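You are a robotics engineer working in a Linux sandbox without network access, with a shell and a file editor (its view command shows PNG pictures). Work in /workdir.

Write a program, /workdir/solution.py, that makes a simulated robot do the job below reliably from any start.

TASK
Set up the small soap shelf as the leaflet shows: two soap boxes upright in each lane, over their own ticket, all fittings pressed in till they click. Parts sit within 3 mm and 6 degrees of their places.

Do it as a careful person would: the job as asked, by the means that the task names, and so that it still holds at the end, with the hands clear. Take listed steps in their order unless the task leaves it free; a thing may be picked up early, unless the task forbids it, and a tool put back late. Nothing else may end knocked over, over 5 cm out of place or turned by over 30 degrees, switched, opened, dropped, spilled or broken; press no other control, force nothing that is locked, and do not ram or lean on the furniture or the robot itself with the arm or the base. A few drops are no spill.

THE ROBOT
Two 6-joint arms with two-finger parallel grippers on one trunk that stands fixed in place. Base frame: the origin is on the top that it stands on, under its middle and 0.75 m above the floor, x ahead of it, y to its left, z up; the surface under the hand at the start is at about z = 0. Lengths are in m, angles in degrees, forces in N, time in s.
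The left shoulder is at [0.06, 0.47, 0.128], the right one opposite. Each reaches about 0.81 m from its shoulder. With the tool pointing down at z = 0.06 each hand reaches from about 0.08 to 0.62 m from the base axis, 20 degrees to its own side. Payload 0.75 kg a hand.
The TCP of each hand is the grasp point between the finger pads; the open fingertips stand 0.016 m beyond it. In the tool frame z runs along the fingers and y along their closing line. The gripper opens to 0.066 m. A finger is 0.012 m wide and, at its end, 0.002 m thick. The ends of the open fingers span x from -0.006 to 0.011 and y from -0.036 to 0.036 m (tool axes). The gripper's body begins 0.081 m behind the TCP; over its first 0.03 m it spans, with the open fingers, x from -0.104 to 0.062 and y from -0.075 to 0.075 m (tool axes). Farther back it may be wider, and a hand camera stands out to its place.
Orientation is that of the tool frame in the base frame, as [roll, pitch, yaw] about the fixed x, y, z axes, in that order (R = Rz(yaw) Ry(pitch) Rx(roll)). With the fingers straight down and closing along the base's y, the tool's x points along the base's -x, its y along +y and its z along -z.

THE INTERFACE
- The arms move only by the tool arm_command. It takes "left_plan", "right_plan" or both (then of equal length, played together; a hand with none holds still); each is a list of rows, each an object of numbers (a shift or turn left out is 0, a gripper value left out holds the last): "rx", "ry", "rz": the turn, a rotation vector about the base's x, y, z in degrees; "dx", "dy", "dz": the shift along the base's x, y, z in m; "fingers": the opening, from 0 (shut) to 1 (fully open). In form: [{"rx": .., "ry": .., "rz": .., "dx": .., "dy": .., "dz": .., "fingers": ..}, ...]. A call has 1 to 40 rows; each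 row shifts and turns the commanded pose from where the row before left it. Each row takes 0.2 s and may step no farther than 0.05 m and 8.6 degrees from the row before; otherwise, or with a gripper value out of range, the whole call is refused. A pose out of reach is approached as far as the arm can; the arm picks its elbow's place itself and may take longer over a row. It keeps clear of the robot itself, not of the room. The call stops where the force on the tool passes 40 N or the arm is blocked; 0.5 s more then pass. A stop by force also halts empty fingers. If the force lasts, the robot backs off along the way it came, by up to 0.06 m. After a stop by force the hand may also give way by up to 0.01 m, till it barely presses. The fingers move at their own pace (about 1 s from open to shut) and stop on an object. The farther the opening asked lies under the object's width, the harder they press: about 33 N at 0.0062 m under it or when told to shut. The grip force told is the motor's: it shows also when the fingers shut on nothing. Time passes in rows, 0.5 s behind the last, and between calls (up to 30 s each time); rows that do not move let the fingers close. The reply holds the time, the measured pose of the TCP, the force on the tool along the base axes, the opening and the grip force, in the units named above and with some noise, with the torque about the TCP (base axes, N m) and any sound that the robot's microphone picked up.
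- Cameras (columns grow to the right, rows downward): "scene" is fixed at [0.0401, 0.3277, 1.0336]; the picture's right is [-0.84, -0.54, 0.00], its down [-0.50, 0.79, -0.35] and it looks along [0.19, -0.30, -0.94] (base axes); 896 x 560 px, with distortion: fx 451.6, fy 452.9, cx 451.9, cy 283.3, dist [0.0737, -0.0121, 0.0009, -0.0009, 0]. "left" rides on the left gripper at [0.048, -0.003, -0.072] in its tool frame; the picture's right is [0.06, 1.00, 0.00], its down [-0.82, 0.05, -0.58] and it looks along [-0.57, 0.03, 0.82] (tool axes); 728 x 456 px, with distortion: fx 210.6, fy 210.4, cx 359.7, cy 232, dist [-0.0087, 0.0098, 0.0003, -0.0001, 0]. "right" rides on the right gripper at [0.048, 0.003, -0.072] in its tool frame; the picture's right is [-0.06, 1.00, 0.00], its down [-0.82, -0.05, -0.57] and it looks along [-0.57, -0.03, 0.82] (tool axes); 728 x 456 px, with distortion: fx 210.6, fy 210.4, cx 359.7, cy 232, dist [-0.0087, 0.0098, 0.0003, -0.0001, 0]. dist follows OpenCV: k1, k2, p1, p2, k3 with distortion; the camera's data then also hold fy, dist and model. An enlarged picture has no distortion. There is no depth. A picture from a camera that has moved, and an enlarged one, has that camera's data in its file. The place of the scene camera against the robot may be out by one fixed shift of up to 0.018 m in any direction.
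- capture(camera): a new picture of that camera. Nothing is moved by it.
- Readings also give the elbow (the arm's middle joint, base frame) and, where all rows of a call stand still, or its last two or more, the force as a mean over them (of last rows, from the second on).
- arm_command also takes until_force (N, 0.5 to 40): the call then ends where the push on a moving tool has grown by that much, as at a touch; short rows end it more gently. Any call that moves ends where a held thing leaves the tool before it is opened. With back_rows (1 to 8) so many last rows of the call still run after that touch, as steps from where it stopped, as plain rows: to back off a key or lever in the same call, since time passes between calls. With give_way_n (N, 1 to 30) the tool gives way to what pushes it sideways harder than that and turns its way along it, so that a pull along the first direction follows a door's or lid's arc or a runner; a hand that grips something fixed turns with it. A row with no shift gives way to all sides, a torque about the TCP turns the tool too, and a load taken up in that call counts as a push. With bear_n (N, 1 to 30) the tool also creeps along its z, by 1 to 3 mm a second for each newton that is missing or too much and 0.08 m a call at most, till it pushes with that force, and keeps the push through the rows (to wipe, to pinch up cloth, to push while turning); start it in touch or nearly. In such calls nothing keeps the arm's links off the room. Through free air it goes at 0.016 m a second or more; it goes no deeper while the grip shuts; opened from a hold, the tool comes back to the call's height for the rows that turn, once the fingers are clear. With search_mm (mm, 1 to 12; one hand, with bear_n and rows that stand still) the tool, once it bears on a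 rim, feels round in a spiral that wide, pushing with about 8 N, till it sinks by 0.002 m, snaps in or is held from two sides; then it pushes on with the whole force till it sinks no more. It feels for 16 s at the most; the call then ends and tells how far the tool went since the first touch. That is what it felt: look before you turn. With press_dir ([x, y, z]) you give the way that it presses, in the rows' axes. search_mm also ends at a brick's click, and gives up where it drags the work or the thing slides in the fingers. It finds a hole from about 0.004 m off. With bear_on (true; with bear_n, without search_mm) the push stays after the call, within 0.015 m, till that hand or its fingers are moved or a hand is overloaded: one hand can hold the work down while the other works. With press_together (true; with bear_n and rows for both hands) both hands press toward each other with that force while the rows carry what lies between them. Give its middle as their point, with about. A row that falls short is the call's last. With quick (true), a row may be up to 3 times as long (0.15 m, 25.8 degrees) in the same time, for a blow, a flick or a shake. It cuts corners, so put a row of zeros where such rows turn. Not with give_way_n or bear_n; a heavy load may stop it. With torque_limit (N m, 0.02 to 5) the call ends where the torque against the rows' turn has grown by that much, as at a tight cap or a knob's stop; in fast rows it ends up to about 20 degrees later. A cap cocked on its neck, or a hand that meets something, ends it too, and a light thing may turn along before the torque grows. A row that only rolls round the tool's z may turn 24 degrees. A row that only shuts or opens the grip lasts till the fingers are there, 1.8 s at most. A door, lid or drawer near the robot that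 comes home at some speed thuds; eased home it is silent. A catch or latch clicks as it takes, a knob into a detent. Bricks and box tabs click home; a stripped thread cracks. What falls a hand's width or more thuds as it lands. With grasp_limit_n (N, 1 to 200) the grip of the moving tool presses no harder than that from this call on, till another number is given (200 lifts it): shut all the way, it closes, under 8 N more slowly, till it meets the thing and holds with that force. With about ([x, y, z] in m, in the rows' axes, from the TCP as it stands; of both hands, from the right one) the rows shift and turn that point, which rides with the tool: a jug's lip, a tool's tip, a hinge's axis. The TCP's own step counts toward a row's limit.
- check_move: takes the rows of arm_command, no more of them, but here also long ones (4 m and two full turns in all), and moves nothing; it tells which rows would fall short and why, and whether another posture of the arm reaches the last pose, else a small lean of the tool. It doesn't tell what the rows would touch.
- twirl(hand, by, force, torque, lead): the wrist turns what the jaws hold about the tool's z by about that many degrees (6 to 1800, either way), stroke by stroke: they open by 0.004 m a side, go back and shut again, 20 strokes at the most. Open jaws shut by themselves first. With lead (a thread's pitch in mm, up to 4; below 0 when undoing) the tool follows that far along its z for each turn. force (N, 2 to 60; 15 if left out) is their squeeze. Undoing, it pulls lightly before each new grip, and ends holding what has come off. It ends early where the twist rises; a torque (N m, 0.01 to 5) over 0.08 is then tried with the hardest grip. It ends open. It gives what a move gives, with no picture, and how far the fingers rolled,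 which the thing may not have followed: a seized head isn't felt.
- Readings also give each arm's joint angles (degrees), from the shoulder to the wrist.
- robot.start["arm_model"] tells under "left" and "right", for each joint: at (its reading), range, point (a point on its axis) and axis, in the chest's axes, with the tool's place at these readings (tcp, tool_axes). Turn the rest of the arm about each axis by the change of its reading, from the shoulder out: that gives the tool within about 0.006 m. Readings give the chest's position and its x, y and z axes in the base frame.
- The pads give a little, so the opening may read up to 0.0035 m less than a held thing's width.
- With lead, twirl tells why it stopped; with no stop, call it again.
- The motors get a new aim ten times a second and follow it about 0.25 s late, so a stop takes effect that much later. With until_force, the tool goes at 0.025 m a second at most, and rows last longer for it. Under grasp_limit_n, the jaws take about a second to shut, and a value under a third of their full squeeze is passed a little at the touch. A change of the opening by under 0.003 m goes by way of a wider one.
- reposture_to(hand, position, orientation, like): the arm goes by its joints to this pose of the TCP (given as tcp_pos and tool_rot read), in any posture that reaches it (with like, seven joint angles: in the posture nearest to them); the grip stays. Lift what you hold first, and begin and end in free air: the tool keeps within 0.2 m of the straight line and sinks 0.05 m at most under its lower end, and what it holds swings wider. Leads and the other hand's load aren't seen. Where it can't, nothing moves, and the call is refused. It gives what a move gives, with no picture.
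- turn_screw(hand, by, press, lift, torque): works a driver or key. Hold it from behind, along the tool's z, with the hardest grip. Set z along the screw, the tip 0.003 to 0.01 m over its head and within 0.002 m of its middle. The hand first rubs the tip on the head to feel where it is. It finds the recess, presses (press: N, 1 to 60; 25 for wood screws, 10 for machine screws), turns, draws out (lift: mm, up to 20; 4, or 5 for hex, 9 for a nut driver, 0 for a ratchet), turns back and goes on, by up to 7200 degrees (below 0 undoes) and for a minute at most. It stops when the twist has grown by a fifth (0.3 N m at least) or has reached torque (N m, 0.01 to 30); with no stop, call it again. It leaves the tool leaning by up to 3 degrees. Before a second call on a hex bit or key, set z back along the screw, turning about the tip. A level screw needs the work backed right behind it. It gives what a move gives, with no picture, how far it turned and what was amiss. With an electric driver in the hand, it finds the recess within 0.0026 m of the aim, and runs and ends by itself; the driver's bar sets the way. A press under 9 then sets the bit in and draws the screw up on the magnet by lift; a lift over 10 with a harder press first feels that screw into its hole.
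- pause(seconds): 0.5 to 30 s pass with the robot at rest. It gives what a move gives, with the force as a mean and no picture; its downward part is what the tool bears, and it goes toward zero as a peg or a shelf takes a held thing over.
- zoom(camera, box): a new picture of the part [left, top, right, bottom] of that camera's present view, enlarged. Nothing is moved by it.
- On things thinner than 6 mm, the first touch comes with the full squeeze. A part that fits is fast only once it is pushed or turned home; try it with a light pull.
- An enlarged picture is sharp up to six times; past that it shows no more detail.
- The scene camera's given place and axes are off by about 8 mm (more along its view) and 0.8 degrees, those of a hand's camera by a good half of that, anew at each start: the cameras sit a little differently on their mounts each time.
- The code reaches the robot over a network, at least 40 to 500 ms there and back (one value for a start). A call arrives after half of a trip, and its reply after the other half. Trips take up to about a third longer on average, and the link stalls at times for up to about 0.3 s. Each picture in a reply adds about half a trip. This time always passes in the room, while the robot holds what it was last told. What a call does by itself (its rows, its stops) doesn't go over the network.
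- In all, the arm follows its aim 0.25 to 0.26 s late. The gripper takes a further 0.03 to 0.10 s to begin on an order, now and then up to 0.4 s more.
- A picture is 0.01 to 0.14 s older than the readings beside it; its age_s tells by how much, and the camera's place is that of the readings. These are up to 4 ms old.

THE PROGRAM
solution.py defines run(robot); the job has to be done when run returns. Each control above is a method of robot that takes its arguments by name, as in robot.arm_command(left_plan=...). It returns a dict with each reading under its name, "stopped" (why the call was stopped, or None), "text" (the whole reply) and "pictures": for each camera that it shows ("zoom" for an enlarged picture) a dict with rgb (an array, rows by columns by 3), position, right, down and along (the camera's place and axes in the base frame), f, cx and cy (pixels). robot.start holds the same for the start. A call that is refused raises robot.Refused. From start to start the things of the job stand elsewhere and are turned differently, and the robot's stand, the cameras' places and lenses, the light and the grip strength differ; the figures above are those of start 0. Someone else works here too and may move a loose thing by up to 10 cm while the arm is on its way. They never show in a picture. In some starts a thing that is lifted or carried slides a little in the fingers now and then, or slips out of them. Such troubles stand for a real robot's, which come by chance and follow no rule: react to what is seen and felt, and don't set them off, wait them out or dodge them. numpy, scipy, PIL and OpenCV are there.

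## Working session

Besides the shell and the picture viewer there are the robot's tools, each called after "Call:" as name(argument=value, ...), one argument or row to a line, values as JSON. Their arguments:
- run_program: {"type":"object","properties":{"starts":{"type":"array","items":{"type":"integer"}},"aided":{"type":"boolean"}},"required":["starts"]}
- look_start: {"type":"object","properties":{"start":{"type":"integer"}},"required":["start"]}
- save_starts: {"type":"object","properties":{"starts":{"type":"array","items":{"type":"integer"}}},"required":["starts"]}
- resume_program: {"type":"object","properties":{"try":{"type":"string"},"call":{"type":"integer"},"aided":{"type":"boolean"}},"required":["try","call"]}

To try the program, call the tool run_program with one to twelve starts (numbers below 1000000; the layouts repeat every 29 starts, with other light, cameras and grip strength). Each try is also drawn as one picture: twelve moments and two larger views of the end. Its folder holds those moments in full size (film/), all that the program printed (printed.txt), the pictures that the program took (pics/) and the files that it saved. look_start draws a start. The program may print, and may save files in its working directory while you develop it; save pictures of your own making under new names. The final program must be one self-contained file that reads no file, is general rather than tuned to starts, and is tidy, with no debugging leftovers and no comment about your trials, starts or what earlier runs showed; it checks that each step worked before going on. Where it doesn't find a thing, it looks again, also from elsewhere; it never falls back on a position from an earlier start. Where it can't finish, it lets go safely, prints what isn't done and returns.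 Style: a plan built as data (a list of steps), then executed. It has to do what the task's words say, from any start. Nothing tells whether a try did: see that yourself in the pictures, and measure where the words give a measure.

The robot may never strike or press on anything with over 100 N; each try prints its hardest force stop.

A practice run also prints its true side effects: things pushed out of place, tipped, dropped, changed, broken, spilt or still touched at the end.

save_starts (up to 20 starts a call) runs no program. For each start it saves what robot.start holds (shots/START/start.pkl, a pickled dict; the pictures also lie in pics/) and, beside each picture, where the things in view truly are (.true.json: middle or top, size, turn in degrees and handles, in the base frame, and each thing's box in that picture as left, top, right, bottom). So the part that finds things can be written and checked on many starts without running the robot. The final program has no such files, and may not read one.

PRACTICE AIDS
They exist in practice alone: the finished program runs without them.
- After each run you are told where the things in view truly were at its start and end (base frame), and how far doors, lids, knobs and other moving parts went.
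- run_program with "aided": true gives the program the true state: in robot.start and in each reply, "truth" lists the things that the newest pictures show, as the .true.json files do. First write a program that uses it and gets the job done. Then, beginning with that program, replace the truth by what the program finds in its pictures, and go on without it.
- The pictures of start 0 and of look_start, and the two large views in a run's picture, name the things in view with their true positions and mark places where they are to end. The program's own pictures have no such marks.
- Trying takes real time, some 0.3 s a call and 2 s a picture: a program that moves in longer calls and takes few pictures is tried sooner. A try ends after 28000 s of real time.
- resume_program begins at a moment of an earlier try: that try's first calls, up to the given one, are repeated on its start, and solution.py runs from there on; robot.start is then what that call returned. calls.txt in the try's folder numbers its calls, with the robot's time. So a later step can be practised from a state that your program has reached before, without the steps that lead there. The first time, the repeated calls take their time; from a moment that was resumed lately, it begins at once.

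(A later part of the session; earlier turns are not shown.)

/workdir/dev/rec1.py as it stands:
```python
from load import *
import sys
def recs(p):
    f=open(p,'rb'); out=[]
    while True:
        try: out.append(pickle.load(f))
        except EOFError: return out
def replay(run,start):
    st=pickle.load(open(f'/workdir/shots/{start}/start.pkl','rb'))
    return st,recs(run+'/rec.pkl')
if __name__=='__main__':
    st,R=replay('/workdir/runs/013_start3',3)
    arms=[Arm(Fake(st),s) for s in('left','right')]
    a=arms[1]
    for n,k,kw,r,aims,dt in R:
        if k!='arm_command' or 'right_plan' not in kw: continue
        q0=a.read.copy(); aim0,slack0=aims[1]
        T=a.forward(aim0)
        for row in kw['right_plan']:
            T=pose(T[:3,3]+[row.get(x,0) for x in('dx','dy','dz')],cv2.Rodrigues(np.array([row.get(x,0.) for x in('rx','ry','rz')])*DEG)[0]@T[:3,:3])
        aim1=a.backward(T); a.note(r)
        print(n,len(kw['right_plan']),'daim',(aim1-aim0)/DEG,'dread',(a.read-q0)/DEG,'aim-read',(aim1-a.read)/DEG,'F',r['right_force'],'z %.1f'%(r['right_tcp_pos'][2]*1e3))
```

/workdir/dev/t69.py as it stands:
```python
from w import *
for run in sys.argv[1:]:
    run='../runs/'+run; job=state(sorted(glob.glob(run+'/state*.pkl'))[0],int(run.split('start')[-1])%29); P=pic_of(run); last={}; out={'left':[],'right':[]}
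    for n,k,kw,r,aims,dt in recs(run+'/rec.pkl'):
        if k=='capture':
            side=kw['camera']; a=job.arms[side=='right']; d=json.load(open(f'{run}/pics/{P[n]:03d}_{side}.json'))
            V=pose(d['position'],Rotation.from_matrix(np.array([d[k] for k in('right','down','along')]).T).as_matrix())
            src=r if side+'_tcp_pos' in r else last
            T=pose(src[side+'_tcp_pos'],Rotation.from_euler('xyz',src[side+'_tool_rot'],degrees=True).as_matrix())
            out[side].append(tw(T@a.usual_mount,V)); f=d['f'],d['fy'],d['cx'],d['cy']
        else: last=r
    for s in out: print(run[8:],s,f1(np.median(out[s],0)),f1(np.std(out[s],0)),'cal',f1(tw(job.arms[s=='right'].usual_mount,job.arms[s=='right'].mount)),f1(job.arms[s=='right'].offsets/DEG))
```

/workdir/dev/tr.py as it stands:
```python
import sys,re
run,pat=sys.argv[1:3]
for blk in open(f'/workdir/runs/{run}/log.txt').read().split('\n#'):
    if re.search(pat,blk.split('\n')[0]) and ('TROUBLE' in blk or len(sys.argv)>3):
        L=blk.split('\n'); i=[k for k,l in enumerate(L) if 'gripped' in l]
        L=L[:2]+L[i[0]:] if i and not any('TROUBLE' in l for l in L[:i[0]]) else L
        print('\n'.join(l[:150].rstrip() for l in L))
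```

Call:
run_program(
  starts=[47,58,59,60,61,62,63,64],
  aided=true,
)

```text
start 47: the program ran to its end; ended at 1241 s after 586 calls; force stops 0; side effects: none; picture: runs/043_start47/film.png
truly, at the start (base frame, m): slotted shelf base middle [0.328, 0.0, 0.011], turned -90.0 degrees; lavender soap box middle [0.043, -0.252, 0.026], turned -143.0 degrees; lavender soap box middle [0.153, 0.014, 0.026], turned -113.0 degrees; olive soap box middle [0.275, -0.227, 0.026], turned 3.0 degrees; olive soap box middle [0.165, -0.291, 0.026], turned -93.0 degrees; orange soap box middle [0.419, -0.372, 0.026], turned -4.0 degrees; orange soap box middle [0.572, -0.288, 0.026], turned -21.0 degrees; lane divider middle [0.14, 0.155, 0.023], turned 41.0 degrees; lane divider middle [0.236, 0.255, 0.023], turned -1.0 degrees; lane divider middle [0.536, 0.429, 0.023], turned -120.0 degrees; lane divider middle [0.344, 0.334, 0.023], turned -75.0 degrees; front fence middle [0.329, 0.216, 0.014], turned 52.0 degrees; back stop middle [0.611, 0.305, 0.028], turned -115.0 degrees; lavender price ticket middle [0.445, 0.138, 0.016], turned -84.0 degrees; front fence middle [0.541, 0.34, 0.014], turned -43.0 degrees; back stop middle [0.331, 0.403, 0.028], turned -122.0 degrees
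truly, at the end (base frame, m): slotted shelf base middle [0.328, 0.0, 0.011], turned -90.0 degrees; lavender soap box middle [0.341, 0.085, 0.047], turned 87.0 degrees; lavender soap box middle [0.309, 0.083, 0.047], turned -90.0 degrees; olive soap box middle [0.341, 0.001, 0.047], turned 88.0 degrees; olive soap box middle [0.31, 0.001, 0.047], turned -90.0 degrees; orange soap box middle [0.309, -0.084, 0.047], turned -90.0 degrees; orange soap box middle [0.342, -0.084, 0.047], turned -89.0 degrees; lane divider middle [0.342, 0.042, 0.037], turned 90.0 degrees; lane divider middle [0.342, -0.042, 0.037], turned -90.0 degrees; lane divider middle [0.342, 0.126, 0.037], turned -90.0 degrees; lane divider middle [0.342, -0.126, 0.037], turned -90.0 degrees; front fence middle [0.292, 0.0, 0.028], turned -90.0 degrees; back stop middle [0.372, -0.084, 0.042], turned -90.0 degrees; lavender price ticket middle [0.263, 0.084, 0.029], turned -90.0 degrees; front fence middle [0.292, 0.084, 0.028], turned -90.0 degrees; back stop middle [0.372, 0.084, 0.042], turned -90.0 degrees
At the front fence at 0, -36 mm on the base: the front fence is not where it was.
At the orange box at 84, 13.5 mm on the base: the orange box sits askew between the fingers.
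20 of 20 parts are in place.
cpu 115

start 58: the program ran to its end; ended at 1069 s after 574 calls; force stops 0; side effects: none; picture: runs/043_start58/film.png
truly, at the start (base frame, m): slotted shelf base middle [0.33, -0.019, 0.011], turned -90.0 degrees; lavender soap box middle [0.294, -0.375, 0.026], turned 21.0 degrees; lavender soap box middle [0.274, -0.288, 0.026], turned -55.0 degrees; olive soap box middle [0.404, -0.235, 0.026], turned 16.0 degrees; olive soap box middle [0.181, -0.235, 0.026], turned 59.0 degrees; orange soap box middle [0.403, -0.379, 0.026], turned -178.0 degrees; orange soap box middle [0.125, -0.002, 0.026], turned 143.0 degrees; lane divider middle [0.143, 0.122, 0.023], turned 163.0 degrees; lane divider middle [0.296, 0.225, 0.023], turned -61.0 degrees; lane divider middle [0.324, 0.343, 0.023], turned 91.0 degrees; lane divider middle [0.429, 0.247, 0.023], turned 39.0 degrees; front fence middle [0.579, 0.316, 0.014], turned 127.0 degrees; back stop middle [0.106, 0.297, 0.028], turned 116.0 degrees; lavender price ticket middle [0.46, 0.13, 0.016], turned -96.0 degrees; front fence middle [0.203, 0.302, 0.014], turned 61.0 degrees; back stop middle [0.157, 0.341, 0.014], turned 28.0 degrees
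truly, at the end (base frame, m): slotted shelf base middle [0.33, -0.019, 0.011], turned -90.0 degrees; lavender soap box middle [0.31, 0.064, 0.047], turned 90.0 degrees; lavender soap box middle [0.343, 0.063, 0.047], turned -89.0 degrees; olive soap box middle [0.344, -0.018, 0.047], turned 90.0 degrees; olive soap box middle [0.31, -0.018, 0.047], turned 90.0 degrees; orange soap box middle [0.345, -0.102, 0.047], turned -89.0 degrees; orange soap box middle [0.311, -0.103, 0.047], turned -90.0 degrees; lane divider middle [0.344, -0.06, 0.037], turned 90.0 degrees; lane divider middle [0.345, -0.144, 0.037], turned -90.0 degrees; lane divider middle [0.344, 0.024, 0.037], turned 91.0 degrees; lane divider middle [0.343, 0.108, 0.037], turned 90.0 degrees; front fence middle [0.294, -0.103, 0.028], turned -90.0 degrees; back stop middle [0.375, -0.102, 0.042], turned -90.0 degrees; lavender price ticket middle [0.264, 0.065, 0.029], turned -89.0 degrees; front fence middle [0.294, -0.019, 0.028], turned 90.0 degrees; back stop middle [0.374, 0.066, 0.042], turned -90.0 degrees
20 of 20 parts are in place.
cpu 93

start 59: the program ran to its end; ended at 1056 s after 606 calls; force stops 0; side effects: none; picture: runs/043_start59/film.png
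truly, at the start (base frame, m): slotted shelf base middle [0.374, 0.033, 0.011], turned -90.0 degrees; lavender soap box middle [0.125, 0.029, 0.026], turned -160.0 degrees; lavender soap box middle [0.139, -0.177, 0.026], turned -32.0 degrees; olive soap box middle [0.617, -0.261, 0.026], turned 94.0 degrees; olive soap box middle [0.205, -0.297, 0.026], turned -145.0 degrees; orange soap box middle [0.314, -0.264, 0.026], turned 45.0 degrees; orange soap box middle [0.452, -0.18, 0.026], turned -92.0 degrees; lane divider middle [0.222, 0.054, 0.023], turned 148.0 degrees; lane divider middle [0.387, 0.359, 0.023], turned -115.0 degrees; lane divider middle [0.323, 0.419, 0.023], turned 89.0 degrees; lane divider middle [0.276, 0.542, 0.023], turned 138.0 degrees; front fence middle [0.199, 0.271, 0.014], turned -12.0 degrees; back stop middle [0.645, 0.422, 0.028], turned 135.0 degrees; lavender price ticket middle [0.485, 0.312, 0.016], turned -144.0 degrees; front fence middle [0.371, 0.481, 0.014], turned -85.0 degrees; back stop middle [0.202, 0.372, 0.028], turned -120.0 degrees
truly, at the end (base frame, m): slotted shelf base middle [0.374, 0.033, 0.011], turned -90.0 degrees; lavender soap box middle [0.357, 0.116, 0.047], turned 90.0 degrees; lavender soap box middle [0.389, 0.117, 0.047], turned -90.0 degrees; olive soap box middle [0.387, 0.034, 0.047], turned 88.0 degrees; olive soap box middle [0.356, 0.034, 0.047], turned -90.0 degrees; orange soap box middle [0.355, -0.049, 0.047], turned 90.0 degrees; orange soap box middle [0.387, -0.05, 0.047], turned -91.0 degrees; lane divider middle [0.389, -0.009, 0.037], turned 90.0 degrees; lane divider middle [0.388, 0.159, 0.037], turned -90.0 degrees; lane divider middle [0.388, 0.075, 0.037], turned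 90.0 degrees; lane divider middle [0.389, -0.093, 0.037], turned -90.0 degrees; front fence middle [0.339, -0.051, 0.028], turned 90.0 degrees; back stop middle [0.419, -0.051, 0.042], turned -90.0 degrees; lavender price ticket middle [0.309, 0.117, 0.029], turned -90.0 degrees; front fence middle [0.338, 0.033, 0.028], turned -90.0 degrees; back stop middle [0.419, 0.117, 0.042], turned -90.0 degrees
At the lavender box at -84, -18 mm on the base: the lavender box has slid in the fingers.
At the lavender box at -84, 13.5 mm on the base: the lavender box has slid in the fingers.
20 of 20 parts are in place.
cpu 118

start 60: the program ran to its end; ended at 1184 s after 603 calls; force stops 0; side effects: none; picture: runs/043_start60/film.png
truly, at the start (base frame, m): slotted shelf base middle [0.24, 0.037, 0.011], turned -160.0 degrees; lavender soap box middle [0.463, -0.243, 0.026], turned -72.0 degrees; lavender soap box middle [0.371, -0.396, 0.026], turned -177.0 degrees; olive soap box middle [0.39, -0.156, 0.026], turned -105.0 degrees; olive soap box middle [0.591, -0.274, 0.026], turned 50.0 degrees; orange soap box middle [0.254, -0.318, 0.026], turned 4.0 degrees; orange soap box middle [0.215, -0.248, 0.026], turned -14.0 degrees; lane divider middle [0.138, 0.267, 0.023], turned 13.0 degrees; lane divider middle [0.428, 0.454, 0.023], turned 175.0 degrees; lane divider middle [0.372, 0.371, 0.023], turned -159.0 degrees; lane divider middle [0.257, 0.408, 0.023], turned -57.0 degrees; back stop middle [0.558, 0.314, 0.028], turned -134.0 degrees; lavender price ticket middle [0.43, 0.26, 0.016], turned -38.0 degrees; front fence middle [0.619, 0.386, 0.014], turned 80.0 degrees; back stop middle [0.555, 0.463, 0.028], turned -114.0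 degrees; olive price ticket middle [0.286, -0.163, 0.016], turned 7.0 degrees
truly, at the end (base frame, m): slotted shelf base middle [0.24, 0.037, 0.011], turned -160.0 degrees; lavender soap box middle [0.315, 0.084, 0.047], turned 20.0 degrees; lavender soap box middle [0.325, 0.052, 0.047], turned -160.0 degrees; olive soap box middle [0.235, 0.055, 0.047], turned 20.0 degrees; olive soap box middle [0.246, 0.025, 0.047], turned -160.0 degrees; orange soap box middle [0.166, 0.0, 0.047], turned 20.0 degrees; orange soap box middle [0.156, 0.028, 0.047], turned 20.0 degrees; lane divider middle [0.363, 0.066, 0.037], turned 20.0 degrees; lane divider middle [0.284, 0.038, 0.037], turned 19.0 degrees; lane divider middle [0.205, 0.01, 0.037], turned -160.0 degrees; lane divider middle [0.126, -0.018, 0.037], turned -160.0 degrees; front fence middle [0.149, 0.043, 0.028], turned -160.0 degrees; back stop middle [0.176, -0.033, 0.042], turned -160.0 degrees; lavender price ticket middle [0.297, 0.127, 0.03], turned -160.0 degrees; front fence middle [0.228, 0.071, 0.028], turned -161.0 degrees; back stop middle [0.334, 0.024, 0.042], turned -160.0 degrees
At the divider at 126, 14 mm on the base: the divider does not click.
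At the orange box at 84, 13.5 mm on the base: stopped in row 7 (right hand): the held thing left the tool.
At the back stop at 84, 44.4 mm on the base: the back stop gives way instead of going in.
At the back stop at 84, 44.4 mm on the base: the back stop has slid in the fingers.
20 of 20 parts are in place.
cpu 140

start 61: the program ran to its end; ended at 1422 s after 649 calls; force stops 0; side effects: none; picture: runs/043_start61/film.png
truly, at the start (base frame, m): slotted shelf base middle [0.378, 0.05, 0.011], turned -90.0 degrees; lavender soap box middle [0.594, -0.257, 0.026], turned 88.0 degrees; lavender soap box middle [0.405, -0.165, 0.026], turned -42.0 degrees; olive soap box middle [0.404, -0.355, 0.026], turned -1.0 degrees; olive soap box middle [0.101, -0.174, 0.026], turned 101.0 degrees; orange soap box middle [0.303, -0.302, 0.026], turned -59.0 degrees; orange soap box middle [0.222, -0.002, 0.026], turned -173.0 degrees; lane divider middle [0.216, 0.204, 0.023], turned 46.0 degrees; lane divider middle [0.258, 0.347, 0.023], turned -31.0 degrees; lane divider middle [0.25, 0.471, 0.023], turned -114.0 degrees; lane divider middle [0.413, 0.541, 0.023], turned -1.0 degrees; front fence middle [0.5, 0.141, 0.014], turned 71.0 degrees; back stop middle [0.595, 0.309, 0.028], turned -131.0 degrees; lavender price ticket middle [0.43, 0.258, 0.016], turned -141.0 degrees; front fence middle [0.637, 0.506, 0.014], turned 107.0 degrees; back stop middle [0.555, 0.402, 0.028], turned -117.0 degrees
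truly, at the end (base frame, m): slotted shelf base middle [0.378, 0.05, 0.011], turned -90.0 degrees; lavender soap box middle [0.39, 0.134, 0.047], turned -90.0 degrees; lavender soap box middle [0.36, 0.134, 0.047], turned 90.0 degrees; olive soap box middle [0.392, 0.049, 0.047], turned 91.0 degrees; olive soap box middle [0.36, 0.051, 0.047], turned 90.0 degrees; orange soap box middle [0.392, -0.033, 0.047], turned 88.0 degrees; orange soap box middle [0.359, -0.033, 0.047], turned -90.0 degrees; lane divider middle [0.392, 0.176, 0.037], turned 90.0 degrees; lane divider middle [0.392, 0.008, 0.037], turned -90.0 degrees; lane divider middle [0.392, 0.092, 0.037], turned -90.0 degrees; lane divider middle [0.392, -0.076, 0.037], turned 90.0 degrees; front fence middle [0.342, 0.134, 0.028], turned -90.0 degrees; back stop middle [0.422, -0.034, 0.042], turned -90.0 degrees; lavender price ticket middle [0.313, 0.134, 0.03], turned -90.0 degrees; front fence middle [0.342, -0.034, 0.028], turned 90.0 degrees; back stop middle [0.423, 0.134, 0.042], turned -90.0 degrees
At the front fence at -84, -36 mm on the base: the front fence has met the rim of its slot.
At the orange box at 84, -18 mm on the base: stopped in row 1 (right hand): the held thing left the tool.
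At the lavender box at -84, 13.5 mm on the base: the lavender box has slid in the fingers.
At the olive box at 0, 13.5 mm on the base: stopped in row 22 (right hand): the held thing left the tool.
20 of 20 parts are in place.
cpu 168

start 62: the program ran to its end; ended at 1234 s after 676 calls; force stops 0; side effects: none; picture: runs/043_start62/film.png
truly, at the start (base frame, m): slotted shelf base middle [0.398, 0.059, 0.011], turned -88.0 degrees; lavender soap box middle [0.272, -0.352, 0.026], turned -48.0 degrees; lavender soap box middle [0.4, -0.33, 0.026], turned 118.0 degrees; olive soap box middle [0.194, -0.189, 0.026], turned 168.0 degrees; olive soap box middle [0.139, 0.021, 0.026], turned -149.0 degrees; orange soap box middle [0.565, -0.245, 0.026], turned 85.0 degrees; orange soap box middle [0.227, -0.06, 0.026], turned -163.0 degrees; lane divider middle [0.283, 0.277, 0.023], turned -101.0 degrees; lane divider middle [0.402, 0.327, 0.023], turned -166.0 degrees; lane divider middle [0.294, 0.465, 0.023], turned -11.0 degrees; lane divider middle [0.156, 0.138, 0.023], turned 67.0 degrees; front fence middle [0.606, 0.309, 0.014], turned 167.0 degrees; back stop middle [0.488, 0.376, 0.028], turned -15.0 degrees; lavender price ticket middle [0.243, 0.035, 0.016], turned 19.0 degrees; front fence middle [0.461, 0.464, 0.014], turned -103.0 degrees; back stop middle [0.492, 0.302, 0.028], turned 69.0 degrees
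truly, at the end (base frame, m): slotted shelf base middle [0.398, 0.059, 0.011], turned -88.0 degrees; lavender soap box middle [0.41, 0.144, 0.047], turned 92.0 degrees; lavender soap box middle [0.377, 0.142, 0.047], turned -88.0 degrees; olive soap box middle [0.412, 0.059, 0.047], turned -87.0 degrees; olive soap box middle [0.381, 0.059, 0.047], turned 91.0 degrees; orange soap box middle [0.415, -0.023, 0.047], turned 90.0 degrees; orange soap box middle [0.385, -0.024, 0.047], turned -89.0 degrees; lane divider middle [0.408, 0.186, 0.037], turned -88.0 degrees; lane divider middle [0.417, -0.066, 0.037], turned 92.0 degrees; lane divider middle [0.411, 0.102, 0.037], turned -88.0 degrees; lane divider middle [0.414, 0.018, 0.037], turned -88.0 degrees; front fence middle [0.365, -0.026, 0.028], turned 92.0 degrees; back stop middle [0.44, 0.145, 0.042], turned -88.0 degrees; lavender price ticket middle [0.33, 0.141, 0.029], turned -87.0 degrees; front fence middle [0.362, 0.058, 0.028], turned 92.0 degrees; back stop middle [0.446, -0.023, 0.042], turned -88.0 degrees
At the lavender box at -84, 13.5 mm on the base: the lavender box has slid in the fingers.
At the lavender box at -84, 13.5 mm on the base: the lavender box has slid in the fingers.
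At the orange ticket at 84, -64.7 mm on the base: the orange ticket does not click.
At the flag at 134, -65 mm on the base: the flag does not click.
20 of 20 parts are in place.
cpu 150

start 63: the program ran to its end; ended at 1522 s after 822 calls; force stops 1, the hardest at 41 N; side effects: none; picture: runs/043_start63/film.png
truly, at the start (base frame, m): slotted shelf base middle [0.378, 0.05, 0.011], turned -90.0 degrees; lavender soap box middle [0.354, -0.292, 0.026], turned -106.0 degrees; lavender soap box middle [0.298, -0.379, 0.026], turned 170.0 degrees; olive soap box middle [0.273, -0.225, 0.026], turned -36.0 degrees; olive soap box middle [0.248, -0.118, 0.026], turned 86.0 degrees; orange soap box middle [0.512, -0.339, 0.026], turned 91.0 degrees; orange soap box middle [0.445, -0.283, 0.026], turned -86.0 degrees; lane divider middle [0.176, 0.13, 0.023], turned 56.0 degrees; lane divider middle [0.562, 0.396, 0.023], turned 0.0 degrees; lane divider middle [0.408, 0.349, 0.023], turned 135.0 degrees; lane divider middle [0.233, 0.479, 0.023], turned 148.0 degrees; front fence middle [0.445, 0.253, 0.014], turned -162.0 degrees; back stop middle [0.314, 0.439, 0.028], turned 2.0 degrees; lavender price ticket middle [0.507, 0.022, 0.016], turned -25.0 degrees; front fence middle [0.475, 0.546, 0.014], turned -161.0 degrees; back stop middle [0.494, 0.344, 0.028], turned -61.0 degrees
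truly, at the end (base frame, m): slotted shelf base middle [0.378, 0.05, 0.011], turned -90.0 degrees; lavender soap box middle [0.392, 0.132, 0.047], turned -90.0 degrees; lavender soap box middle [0.361, 0.133, 0.047], turned 90.0 degrees; olive soap box middle [0.392, 0.049, 0.047], turned -91.0 degrees; olive soap box middle [0.362, 0.05, 0.047], turned 90.0 degrees; orange soap box middle [0.393, -0.034, 0.047], turned -90.0 degrees; orange soap box middle [0.36, -0.034, 0.047], turned 89.0 degrees; lane divider middle [0.392, 0.092, 0.037], turned 90.0 degrees; lane divider middle [0.392, 0.008, 0.037], turned -90.0 degrees; lane divider middle [0.392, 0.176, 0.037], turned 90.0 degrees; lane divider middle [0.392, -0.076, 0.037], turned -90.0 degrees; front fence middle [0.342, -0.034, 0.028], turned -90.0 degrees; back stop middle [0.423, 0.05, 0.042], turned -90.0 degrees; lavender price ticket middle [0.313, 0.134, 0.03], turned -90.0 degrees; front fence middle [0.342, 0.134, 0.028], turned 90.0 degrees; back stop middle [0.423, 0.134, 0.042], turned -90.0 degrees
At the divider at 42, 14 mm on the base: the divider has met the rim of its slot.
At the divider at 42, 14 mm on the base: the divider has met the rim of its slot.
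At the divider at 42, 14 mm on the base: the divider has met the rim of its slot.
At the divider at 42, 14 mm on the base: the divider has met the rim of its slot.
At the divider at 42, 14 mm on the base: stopped in row 1 (left hand): the force on the tool passed its limit at 41 N (the readings are from after the stop).
At the lavender box at -84, -18 mm on the base: the lavender box is not where it was.
At the orange box at 84, -18 mm on the base: the orange box has slid in the fingers.
At the olive box at 0, 13.5 mm on the base: the olive box has slid in the fingers.
At the back stop at -84, 44.4 mm on the base: the back stop has met the rim of its slot.
At the lavender ticket at -84, -64.7 mm on the base: the lavender ticket has met the rim of its slot.
At the lavender ticket at -84, -64.7 mm on the base: the lavender ticket has met the rim of its slot.
At the lavender ticket at -84, -64.7 mm on the base: the lavender ticket has met the rim of its slot.
At the lavender ticket at -84, -64.7 mm on the base: the lavender ticket has met the rim of its slot.
At the orange ticket at 84, -64.7 mm on the base: the orange ticket has met the rim of its slot.
At the orange ticket at 84, -64.7 mm on the base: the orange ticket has met the rim of its slot.
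At the orange ticket at 84, -64.7 mm on the base: the orange ticket has met the rim of its slot.
At the orange ticket at 84, -64.7 mm on the base: the orange ticket has met the rim of its slot.
20 of 20 parts are in place.
cpu 177

start 64: the program ran to its end; ended at 1305 s after 713 calls; force stops 0; side effects: none; picture: runs/043_start64/film.png
truly, at the start (base frame, m): slotted shelf base middle [0.403, 0.045, 0.011], turned -90.0 degrees; lavender soap box middle [0.187, -0.335, 0.026], turned 91.0 degrees; lavender soap box middle [0.452, -0.197, 0.026], turned -66.0 degrees; olive soap box middle [0.183, -0.177, 0.026], turned 18.0 degrees; olive soap box middle [0.366, -0.204, 0.026], turned -116.0 degrees; orange soap box middle [0.461, -0.3, 0.026], turned 154.0 degrees; orange soap box middle [0.579, -0.247, 0.026], turned 4.0 degrees; lane divider middle [0.222, 0.234, 0.023], turned -89.0 degrees; lane divider middle [0.459, 0.253, 0.023], turned -80.0 degrees; lane divider middle [0.223, 0.169, 0.023], turned 70.0 degrees; lane divider middle [0.332, 0.46, 0.023], turned 95.0 degrees; front fence middle [0.166, 0.32, 0.014], turned 4.0 degrees; back stop middle [0.574, 0.499, 0.028], turned 88.0 degrees; lavender price ticket middle [0.339, 0.252, 0.016], turned -179.0 degrees; front fence middle [0.518, 0.515, 0.014], turned -98.0 degrees; back stop middle [0.618, 0.31, 0.028], turned -3.0 degrees
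truly, at the end (base frame, m): slotted shelf base middle [0.402, 0.045, 0.011], turned -90.0 degrees; lavender soap box middle [0.385, 0.129, 0.047], turned 90.0 degrees; lavender soap box middle [0.416, 0.128, 0.047], turned -90.0 degrees; olive soap box middle [0.416, 0.043, 0.047], turned 91.0 degrees; olive soap box middle [0.383, 0.045, 0.047], turned 90.0 degrees; orange soap box middle [0.383, -0.039, 0.047], turned -90.0 degrees; orange soap box middle [0.413, -0.038, 0.047], turned 90.0 degrees; lane divider middle [0.416, -0.081, 0.037], turned 90.0 degrees; lane divider middle [0.416, 0.087, 0.037], turned -90.0 degrees; lane divider middle [0.416, 0.003, 0.037], turned -90.0 degrees; lane divider middle [0.416, 0.171, 0.037], turned 90.0 degrees; front fence middle [0.366, 0.045, 0.028], turned -90.0 degrees; back stop middle [0.447, 0.045, 0.042], turned -90.0 degrees; lavender price ticket middle [0.338, 0.129, 0.03], turned -90.0 degrees; front fence middle [0.366, -0.039, 0.028], turned 90.0 degrees; back stop middle [0.447, -0.039, 0.042], turned -90.0 degrees
At the front fence at -84, -36 mm on the base: the front fence is not where it was.
At the back stop at 84, 44.4 mm on the base: the back stop gives way instead of going in.
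At the back stop at 84, 44.4 mm on the base: the back stop has slid in the fingers.
At the orange ticket at 84, -64.7 mm on the base: the orange ticket does not click.
20 of 20 parts are in place.
cpu 177
```

```bash
cd /workdir/dev; python3 fin.py ../runs/043_*; python3 tr.py 043_start63 'divider' | head -90
```

```text
/043_start47 boxes [1.0 -1.0 0.1]0 [-1.0 -0.0 0.1]0 [0.0 -1.0 0.1]0 [-1.0 -0.5 0.1]-3 [-1.0 -0.5 0.1]-2 [0.0 0.5 0.1]1 | odd [] unseen [6, 14, 17, 18]
/043_start58 boxes [1.0 -2.0 0.1]0 [-1.0 -2.0 0.1]0 [-0.0 -1.0 0.1]0 [2.0 -0.5 0.1]1 [-1.0 0.5 0.1]0 [-1.0 1.5 0.1]1 | odd [] unseen [4, 14, 17, 18]
/043_start59 boxes [1.0 1.0 0.1]0 [-1.0 -0.0 0.1]0 [-2.0 -1.0 0.1]0 [0.0 1.5 0.1]0 [-1.0 -0.5 0.1]-2 [-1.0 -0.5 0.1]-1 | odd [] unseen [4, 14, 17, 18]
/043_start60 boxes [-2.6 -0.5 0.1]0 [-1.5 -0.6 0.1]0 [-2.0 -2.3 0.1]0 [-1.0 1.5 0.1]0 [-1.5 -0.2 0.1]0 [-1.8 -4.0 0.1]0 | odd [] unseen [4, 14, 18]
/043_start61 boxes [0.0 -0.0 0.1]0 [-1.0 -0.0 0.1]0 [-1.0 -1.0 0.1]0 [0.0 -1.5 0.1]0 [1.0 0.5 0.1]1 [-1.0 0.5 0.1]-2 | odd [] unseen [5, 14, 17, 18]
/043_start62 boxes [0.3 -0.1 0.1]0 [-0.6 1.0 0.1]-1 [-1.5 2.1 0.1]-1 [-0.5 1.5 0.1]0 [0.5 0.5 0.1]1 [-1.5 0.6 0.1]-2 | odd [] unseen [4, 14, 17, 18]
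/043_start63 boxes [1.0 1.0 0.1]0 [0.0 2.0 0.1]0 [0.0 -0.0 0.1]-1 [2.0 0.5 0.1]0 [1.0 0.5 0.1]-1 [0.0 1.5 0.1]0 | odd [] unseen [5, 15, 17, 18]
/043_start64 boxes [0.0 1.0 0.1]0 [-0.0 -1.0 0.1]0 [-0.0 -1.0 0.1]0 [1.0 0.5 0.1]0 [2.0 0.5 0.1]1 [-1.0 -2.5 0.1]0 | odd [] unseen [13, 17, 18]
3 call 116 t=256 the divider at 42, 14 mm on the base left final from [561.4 396.0 23.0] tips (0, 0, 18) slant 10/10
  seen 0.90 215 [0.8 0.2 -0.1 -0.2 -0.2 -0.5] | true-mine [-0.7 0.6 0.1] yaw 0.4 tilt 0 vs 0.3
  gripped 1.8 of 3 F 33.3
  held 0.83 137 [0.8 0.0 -0.2 0.6 -0.7 -0.4] open 1.8 | true-mine [-0.8 -0.8 -4.7] yaw 0.0 tilt 1 vs 1.9
  base 0.72 535 [0.1 -0.3 -1.3 0.1 -0.1 -0.0]
    at [1.3 0.7 1.3] [-0.3 0.6 -0.1] F [2.3 1.9 2.5]
    at [0.3 -1.2 0.4] [0.1 -0.2 0.1] F [9.7 6.3 -0.6]
    at [0.6 -0.2 3.3] [0.4 -0.9 0.0] F [8.2 3.9 2.2]
    at [0.9 0.0 3.3] [0.5 -1.1 0.1] F [7.6 4.0 3.3]
    at [-1.4 1.4 0.6] [0.3 -0.1 -0.1] F [-8.1 -6.1 0.9]
    at [-1.2 1.2 0.5] [0.2 0.0 -0.1] F [-8.7 -5.6 1.8]
    at [-0.5 0.5 8.7] [0.3 -0.3 0.1] F [-4.6 -2.7 20.1]
  TROUBLE at call 134: the divider has met the rim of its slot; open 1.8 tips [390.5 8.9 38.0]
  held 0.67 84 [0.5 -0.0 0.0 0.3 -0.1 -0.7] open 1.8 | true-mine [-1.4 -0.9 -4.9] yaw 0.9 tilt 3 vs 0.2
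  base 0.72 554 [0.1 -0.3 -1.2 0.1 -0.1 -0.0]
    at [-0.3 0.3 -0.0] [-0.2 -0.1 -0.0] F [1.1 0.9 2.2]
    at [-0.2 0.8 2.5] [0.2 -0.1 0.3] F [2.4 2.1 7.7]
    at [-0.3 0.8 2.0] [0.1 -0.2 0.2] F [-1.4 2.4 7.0]
    at [1.3 1.1 12.4] [0.4 -0.5 -0.2] F [-3.5 -2.2 16.2]
  TROUBLE at call 142: the divider has met the rim of its slot; open 1.8 tips [391.0 6.6 41.7]
  held 0.80 135 [-0.3 0.7 -0.1 1.3 0.0 0.4] open 1.8 | true-mine [-1.3 -0.8 -5.0] yaw 0.8 tilt 1 vs 1.4
  base 0.73 533 [0.1 -0.3 -1.0 0.1 -0.1 -0.0]
    at [1.1 0.4 1.9] [0.4 -0.6 0.2] F [8.5 5.7 -0.3]
    at [1.0 -0.5 2.6] [0.5 -0.8 0.1] F [6.9 5.6 0.1]
    at [0.9 -0.6 2.6] [0.6 -1.1 0.0] F [7.5 5.5 3.7]
    at [1.1 0.2 1.9] [0.2 -0.3 -0.6] F [-5.0 -4.4 2.9]
    at [1.6 1.5 12.0] [0.7 -0.6 -0.0] F [-1.5 -2.2 18.9]
  TROUBLE at call 151: the divider has met the rim of its slot; open 1.8 tips [391.7 6.7 41.7]
  held 0.68 85 [1.1 1.6 0.1 2.1 -1.1 -0.5] open 1.8 | true-mine [-1.2 -1.3 -4.3] yaw 0.6 tilt 1 vs 2.0
  base 0.72 538 [0.3 -0.4 -1.3 0.1 -0.1 -0.0]
    at [-0.8 0.1 -2.9] [-0.0 -0.1 0.0] F [8.1 6.2 -0.5]
    at [0.3 0.3 3.5] [0.8 -0.7 -0.2] F [5.6 5.1 2.8]
    at [1.3 -0.1 2.8] [0.1 -0.2 0.1] F [-6.6 -5.1 4.0]
    at [1.3 0.1 2.3] [0.1 -0.2 0.1] F [1.4 1.7 6.8]
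    at [1.2 0.7 1.2] [0.2 -0.3 0.1] F [4.2 1.2 15.1]
    at [1.5 1.1 12.1] [0.5 -0.8 0.2] F [0.0 -2.7 21.3]
  TROUBLE at call 161: the divider has met the rim of its slot; open 1.8 tips [392.2 5.9 41.5]
  held 0.88 147 [-0.9 0.6 -0.6 2.0 0.8 0.9] open 1.8 | true-mine [-0.1 -0.3 -5.5] yaw 0.1 tilt 1 vs 2.4
    at [-0.4 -0.6 -1.4] [0.1 0.1 -0.0] F [-1.0 -1.4 2.4]
    at [0.6 -0.1 -0.9] [-0.1 -0.3 -0.1] F [0.8 -0.3 2.1]
    at [1.3 0.4 4.8] [0.3 -0.3 -0.1] F [-3.3 -2.7 30.0]
    at [1.3 0.5 4.8] [0.3 -0.3 -0.1] F [-1.1 -1.0 34.8]
    at [1.4 0.6 4.7] [0.3 -0.3 -0.2] F [-1.0 0.1 37.6]
    >> call 171 arm_command stopped in row 1 (left hand): the force on the tool passed its limit at 41 N (the readings
  TROUBLE at call 171: stopped in row 1 (left hand): the force on the tool passed its limit at 41 N (the readings are from after the stop); open 1.8 t
  held 0.89 149 [-0.0 0.2 -0.5 1.2 -0.0 -0.0] open 1.8 | true-mine [0.3 0.1 -4.2] yaw 0.0 tilt 1 vs 1.6
    at [-0.1 1.4 0.5] [0.2 -0.2 0.2] F [0.5 -0.2 1.5]
    at [-0.9 0.1 -0.0] [0.1 -0.1 0.1] F [0.7 1.0 2.2]
    at [0.1 0.5 3.8] [0.2 -0.4 -0.1] F [-1.4 1.3 22.4]
    at [0.2 0.5 3.8] [0.2 -0.4 -0.1] F [-0.4 0.3 26.9]
    at [0.3 0.5 3.7] [0.2 -0.4 -0.1] F [-1.8 0.5 28.8]
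    at [0.4 0.6 3.7] [0.3 -0.5 -0.1] F [-1.8 0.7 30.2]
    at [0.5 0.5 3.8] [0.3 -0.5 -0.1] F [-2.7 1.4 20.5]
    at [0.8 0.5 3.9] [0.3 -0.5 -0.1] F [1.0 -0.5 0.9] released
```

```bash
cd /workdir/dev; python3 t69.py 043_start{47,58,59,60,61,62,63,64}
```

```text
043_start47 left [0.1 0.0 6.7 -0.0 0.0 -0.0] [0.3 0.3 0.2 0.0 0.0 0.0] cal [3.0 -7.8 -11.4 0.5 0.1 -0.1] [-1.1 0.3 0.2 -1.4 2.8 0.9]
043_start47 right [0.2 -0.1 -0.2 0.0 0.0 -0.0] [0.6 0.5 0.3 0.0 0.0 0.0] cal [-0.3 -3.6 11.1 -0.3 0.1 0.2] [1.5 0.4 -0.3 -0.5 -3.6 2.9]
043_start58 left [0.0 0.1 -0.2 -0.0 -0.0 0.0] [0.3 0.3 0.2 0.1 0.1 0.0] cal [0.1 -1.6 6.1 -0.0 -0.1 -0.3] [0.1 0.1 0.2 1.9 -2.4 6.4]
043_start58 right [0.2 -0.1 -0.3 0.0 -0.0 -0.0] [0.6 0.4 0.3 0.1 0.1 0.0] cal [0.8 0.8 0.2 -0.5 0.3 0.2] [0.0 0.3 0.3 -2.1 0.4 1.0]
043_start59 left [0.1 -0.1 0.0 0.0 0.0 0.0] [0.3 0.3 0.2 0.0 0.0 0.0] cal [-2.1 -2.9 1.2 -0.2 -0.3 0.0] [-0.7 -0.1 -0.2 2.2 2.2 -4.4]
043_start59 right [0.2 -0.1 0.1 -0.0 0.0 -0.0] [0.5 0.4 0.3 0.0 0.0 0.0] cal [4.6 -2.0 3.9 0.4 -0.0 -0.2] [-0.3 0.4 -0.1 -0.0 2.3 -1.6]
043_start60 left [-0.1 0.0 0.1 0.1 0.0 -0.0] [0.3 0.2 0.3 0.1 0.1 0.0] cal [-1.3 -3.6 -4.6 0.1 0.1 0.1] [0.9 0.3 0.2 -3.7 2.4 -0.1]
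043_start60 right [-0.3 0.1 0.1 0.0 0.0 -0.0] [0.5 0.4 0.3 0.1 0.1 0.1] cal [3.5 1.4 3.0 -0.2 0.5 0.3] [-1.5 -0.0 0.2 5.1 1.4 0.1]
043_start61 left [-0.0 -0.1 -0.1 -0.0 0.0 -0.0] [0.2 0.2 0.2 0.1 0.1 0.0] cal [-1.6 1.7 -2.2 0.6 -0.3 -0.2] [-1.5 0.3 0.0 2.5 1.8 1.8]
043_start61 right [-0.1 -0.1 -0.1 -0.0 0.0 -0.0] [0.6 0.4 0.3 0.1 0.1 0.0] cal [-0.1 -4.3 6.6 0.2 -0.1 -0.0] [-0.7 -0.3 0.4 2.7 -0.7 1.6]
043_start62 left [-0.0 0.1 -0.0 0.0 0.0 -0.0] [0.3 0.3 0.2 0.1 0.0 0.0] cal [0.6 -2.1 -1.3 0.3 -0.0 0.0] [-1.5 -0.0 -0.2 4.5 -0.9 -2.5]
043_start62 right [0.2 0.3 0.3 -0.0 0.0 -0.0] [0.5 0.6 0.4 0.1 0.0 0.0] cal [2.9 -2.5 8.5 0.0 -0.2 -0.3] [-2.2 -0.3 -0.6 3.6 2.3 -1.3]
043_start63 left [-0.1 0.2 -0.1 -0.1 0.0 -0.0] [0.3 0.3 0.2 0.1 0.1 0.1] cal [-3.7 -3.8 -3.8 -0.4 -0.0 0.2] [1.2 0.4 -0.2 -3.3 0.1 -1.9]
043_start63 right [-0.2 0.2 -0.1 -0.0 -0.0 -0.1] [0.6 0.5 0.4 0.1 0.1 0.1] cal [-6.2 2.1 -1.6 -0.1 -0.1 0.0] [0.3 0.3 0.3 -1.3 0.2 -2.3]
043_start64 left [0.1 0.2 -0.0 -0.0 -0.1 0.0] [0.3 0.4 0.2 0.1 0.1 0.0] cal [-1.6 3.2 3.0 0.1 -0.1 0.1] [-2.4 0.0 -0.4 4.5 2.3 -3.6]
043_start64 right [0.2 0.3 0.1 0.1 -0.1 0.0] [0.5 0.6 0.4 0.1 0.1 0.0] cal [2.3 -3.8 3.5 -0.4 0.1 -0.1] [-1.3 -0.4 0.2 3.3 -0.3 -2.0]
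```

```bash
cd /workdir/dev; grep -h "^#\|held\|seen\|gripped" ../runs/043_start63/log.txt | cut -c1-140 | sed 's/ mm on the base//; s/ tips.*slant/ slant/' | awk '/^#/{p=($0~/ left /)} p' | grep -v gripped | head -80
```

```text
#1 call 81 t=141 the divider at -126, 14 left final from [407.9 349.1 23.0] slant 0/0
  seen 1.00 214 [0.3 -0.3 -0.2 0.3 0.1 -0.1] | true-mine [0.7 0.2 0.2] yaw -0.0 tilt 0 vs 0.3
  held 0.88 108 [-0.1 -0.0 -0.3 0.4 0.0 -0.1] open 1.8 | true-mine [-0.6 0.4 0.5] yaw 0.1 tilt 0 vs 0.5
#2 call 99 t=228 the divider at -42, 14 left final from [174.5 131.9 23.0] slant 5/5
  seen 1.00 227 [0.7 -0.4 -0.2 0.2 -0.4 0.5] | true-mine [-0.7 -0.3 0.2] yaw -0.1 tilt 0 vs 0.5
  held 0.89 147 [-0.4 0.8 -0.1 0.1 0.5 0.2] open 1.8 | true-mine [0.1 0.5 0.2] yaw -0.1 tilt 0 vs 0.5
#3 call 116 t=256 the divider at 42, 14 left final from [561.4 396.0 23.0] slant 10/10
  seen 0.90 215 [0.8 0.2 -0.1 -0.2 -0.2 -0.5] | true-mine [-0.7 0.6 0.1] yaw 0.4 tilt 0 vs 0.3
  held 0.83 137 [0.8 0.0 -0.2 0.6 -0.7 -0.4] open 1.8 | true-mine [-0.8 -0.8 -4.7] yaw 0.0 tilt 1 vs 1.9
  held 0.67 84 [0.5 -0.0 0.0 0.3 -0.1 -0.7] open 1.8 | true-mine [-1.4 -0.9 -4.9] yaw 0.9 tilt 3 vs 0.2
  held 0.80 135 [-0.3 0.7 -0.1 1.3 0.0 0.4] open 1.8 | true-mine [-1.3 -0.8 -5.0] yaw 0.8 tilt 1 vs 1.4
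  held 0.68 85 [1.1 1.6 0.1 2.1 -1.1 -0.5] open 1.8 | true-mine [-1.2 -1.3 -4.3] yaw 0.6 tilt 1 vs 2.0
  held 0.88 147 [-0.9 0.6 -0.6 2.0 0.8 0.9] open 1.8 | true-mine [-0.1 -0.3 -5.5] yaw 0.1 tilt 1 vs 2.4
  held 0.89 149 [-0.0 0.2 -0.5 1.2 -0.0 -0.0] open 1.8 | true-mine [0.3 0.1 -4.2] yaw 0.0 tilt 1 vs 1.6
#4 call 184 t=370 the divider at 42, 14 left final from [180.0 260.0 23.0] slant 10/10
  seen 0.93 211 [-1.1 1.6 -0.1 -0.2 0.2 -0.0] | true-mine [0.9 0.5 0.1] yaw -0.0 tilt 0 vs 0.3
  held 0.68 80 [0.2 -1.1 -0.2 0.1 0.1 -0.1] open 1.8 | true-mine [0.0 1.1 1.7] yaw 0.3 tilt 0 vs 0.4
#5 call 201 t=399 the divider at 126, 14 left RELAY to [180.0 20.0 0.0] from [231.2 479.4 23.0] slant 10/10
  seen 0.98 223 [-1.2 -1.9 -0.1 0.3 0.2 1.4] | true-mine [0.5 0.7 0.1] yaw -0.5 tilt 0 vs 0.4
  held 0.92 154 [-0.9 -0.5 -0.7 -0.5 0.9 0.2] open 1.8 | true-mine [1.4 -1.0 -1.1] yaw 0.0 tilt 0 vs 1.1
#7 call 236 t=437 the front fence at -84, -36 left final from [474.5 546.4 13.5] slant 0/0
  seen 0.92 123 [1.0 -1.0 -0.1 -0.2 0.1 1.3] | true-mine [-0.8 1.5 0.6] yaw -0.4 tilt 0 vs 0.2
  held 0.76 57 [0.6 -0.5 -0.1 -0.9 -1.4 -0.1] open 1.8 | true-mine [-0.4 0.1 -0.9] yaw -0.4 tilt 0 vs 1.6
#8 call 254 t=501 the front fence at 0, -36 left final from [306.0 531.1 13.5] slant 0/0
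  seen 0.91 134 [2.0 -0.4 -0.0 0.3 0.1 -1.4] | far
  held 0.75 57 [-0.5 0.6 -0.1 0.9 1.3 -0.6] open 1.8 | far
#9 call 270 t=532 the front fence at 84, -36 left final from [445.0 254.1 13.5] slant 10/10
  seen 0.95 127 [-0.7 -0.5 -0.1 0.0 0.1 0.4] | true-mine [-0.2 0.6 0.6] yaw -0.5 tilt 0 vs 0.1
  held 0.89 56 [0.2 0.2 -0.1 0.5 -0.3 0.0] open 1.8 | true-mine [0.1 -0.6 0.4] yaw 0.2 tilt 0 vs 0.5
#11 call 307 t=579 the lavender box at -84, -18 left final from [180.0 20.0 25.9] slant 0/0
  seen 0.15 23 [-0.7 23.7 0.0 0.0 -0.1 -9.2] | far
#12 call 320 t=641 the lavender box at -84, -18 left final from [131.8 83.0 25.9] slant 0/0
  seen 0.96 170 [1.0 0.9 -0.3 -0.1 -0.1 -0.5] | true-mine [-1.6 -1.1 0.4] yaw 0.4 tilt 0 vs 0.1
  held 0.97 159 [0.7 -0.0 -1.0 -0.4 -0.4 -0.0] open 29.2 | true-mine [-0.1 -0.2 0.4] yaw 0.2 tilt 0 vs 0.9
#16 call 405 t=680 the lavender box at -84, 13.5 left final from [180.0 -20.0 25.9] slant 0/12
  seen 0.91 161 [1.6 -2.0 -0.3 0.0 -0.2 -0.0] | true-mine [-1.3 -0.8 0.4] yaw -0.0 tilt 0 vs 0.2
  held 0.97 117 [1.1 0.5 -0.8 0.1 -0.5 -0.1] open 29.2 | true-mine [-0.4 -0.2 0.1] yaw 0.4 tilt 12 vs 12.4
#19 call 505 t=841 the back stop at -84, 44.4 left final from [493.5 344.4 28.0] slant 5/5
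  seen 0.87 193 [0.2 -0.3 -0.2 -0.6 -0.2 -1.3] | true-mine [-0.7 0.1 0.3] yaw 0.3 tilt 0 vs 0.6
  held 0.94 134 [0.3 -0.1 -0.7 -0.3 -0.1 0.1] open 2.8 | true-mine [-0.2 0.1 1.0] yaw 0.2 tilt 0 vs 0.4
  held 0.97 137 [0.1 -0.4 -0.2 -0.9 -0.2 0.2] open 2.8 | true-mine [-0.1 0.5 1.4] yaw -0.1 tilt 1 vs 1.5
#20 call 536 t=988 the back stop at 0, 44.4 left final from [313.3 439.0 28.0] slant 5/5
  seen 1.00 186 [1.3 0.7 -0.3 -0.5 0.0 2.0] | true-mine [-1.2 0.2 0.3] yaw -0.1 tilt 0 vs 0.5
  held 0.96 121 [0.4 0.2 -0.7 -0.3 -0.4 -0.1] open 2.8 | true-mine [-0.6 0.7 2.1] yaw 0.3 tilt 1 vs 1.0
#21 call 556 t=1020 the back stop at 84, 44.4 left RELAY to [140.0 60.0 0.0] from [409.8 481.1 28.0] slant 
  seen 1.00 174 [0.3 0.9 -0.3 -0.3 0.3 -0.5] | far
  held 0.96 67 [-0.1 0.5 -0.9 0.2 -0.0 -0.4] open 2.8 | far
#23 call 600 t=1057 the lavender ticket at -84, -64.7 left RELAY to [140.0 -60.0 0.0] from [506.6 23.0 15.5] tips (0, 0, 5) s
  seen 0.98 127 [-1.8 -1.1 -0.1 -0.0 0.1 -1.4] | true-mine [1.2 0.7 0.6] yaw 0.3 tilt 0 vs 0.1
  held 0.92 67 [-0.8 -0.1 -1.3 0.3 0.2 0.2] open 15.2 | true-mine [1.0 1.8 2.5] yaw -0.1 tilt 1 vs 0.5
#24 call 619 t=1140 the lavender ticket at -84, -64.7 left final from [140.0 -60.0 15.5] slant 0/0
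  seen 0.80 98 [1.4 -1.1 -0.3 -0.1 -0.0 -0.4] | true-mine [1.0 2.2 0.8] yaw 0.3 tilt 0 vs 0.1
  held 0.53 28 [-0.7 -1.0 -0.5 -0.6 0.3 -0.1] open 52.9 | true-mine [0.9 1.7 -4.1] yaw -0.1 tilt 1 vs 0.7
  held 0.74 40 [-0.2 -0.7 -0.3 -0.4 0.1 0.0] open 52.9 | true-mine [0.7 2.2 -3.8] yaw -0.6 tilt 1 vs 0.3
  held 0.81 44 [-0.1 -0.3 -0.1 -0.2 0.1 -0.1] open 52.9 | true-mine [0.8 2.2 -3.0] yaw 0.1 tilt 2 vs 0.3
  held 0.80 44 [0.0 -0.3 -0.1 -0.2 -0.1 0.1] open 52.9 | true-mine [1.0 2.7 -2.6] yaw 0.2 tilt 3 vs 0.4
  held 0.87 75 [-0.1 0.2 -0.4 1.3 0.1 0.0] open 52.9 | true-mine [1.0 3.1 -2.8] yaw 0.2 tilt 3 vs 1.2
#25 call 666 t=1217 the lavender ticket at -84, -64.7 left final from [180.0 260.0 15.5] slant 20/20
  seen 0.99 121 [0.8 5.4 -0.2 -0.1 -0.0 0.1] | true-mine [0.2 0.6 0.7] yaw -0.2 tilt 0 vs 0.1
  held 0.84 16 [-0.2 -0.6 0.0 -0.3 0.2 0.0] open 52.9 | true-mine [0.3 0.7 0.4] yaw 0.3 tilt 0 vs 0.1
#27 call 701 t=1270 the olive ticket at 0, -64.7 left final from [140.0 -60.0 15.5] slant 0/0
  seen 0.94 115 [0.6 -4.1 -0.3 -0.0 0.0 -0.4] | far
  held 0.85 46 [-0.2 -0.3 -0.4 -0.2 0.0 -0.1] open 52.9 | far
```

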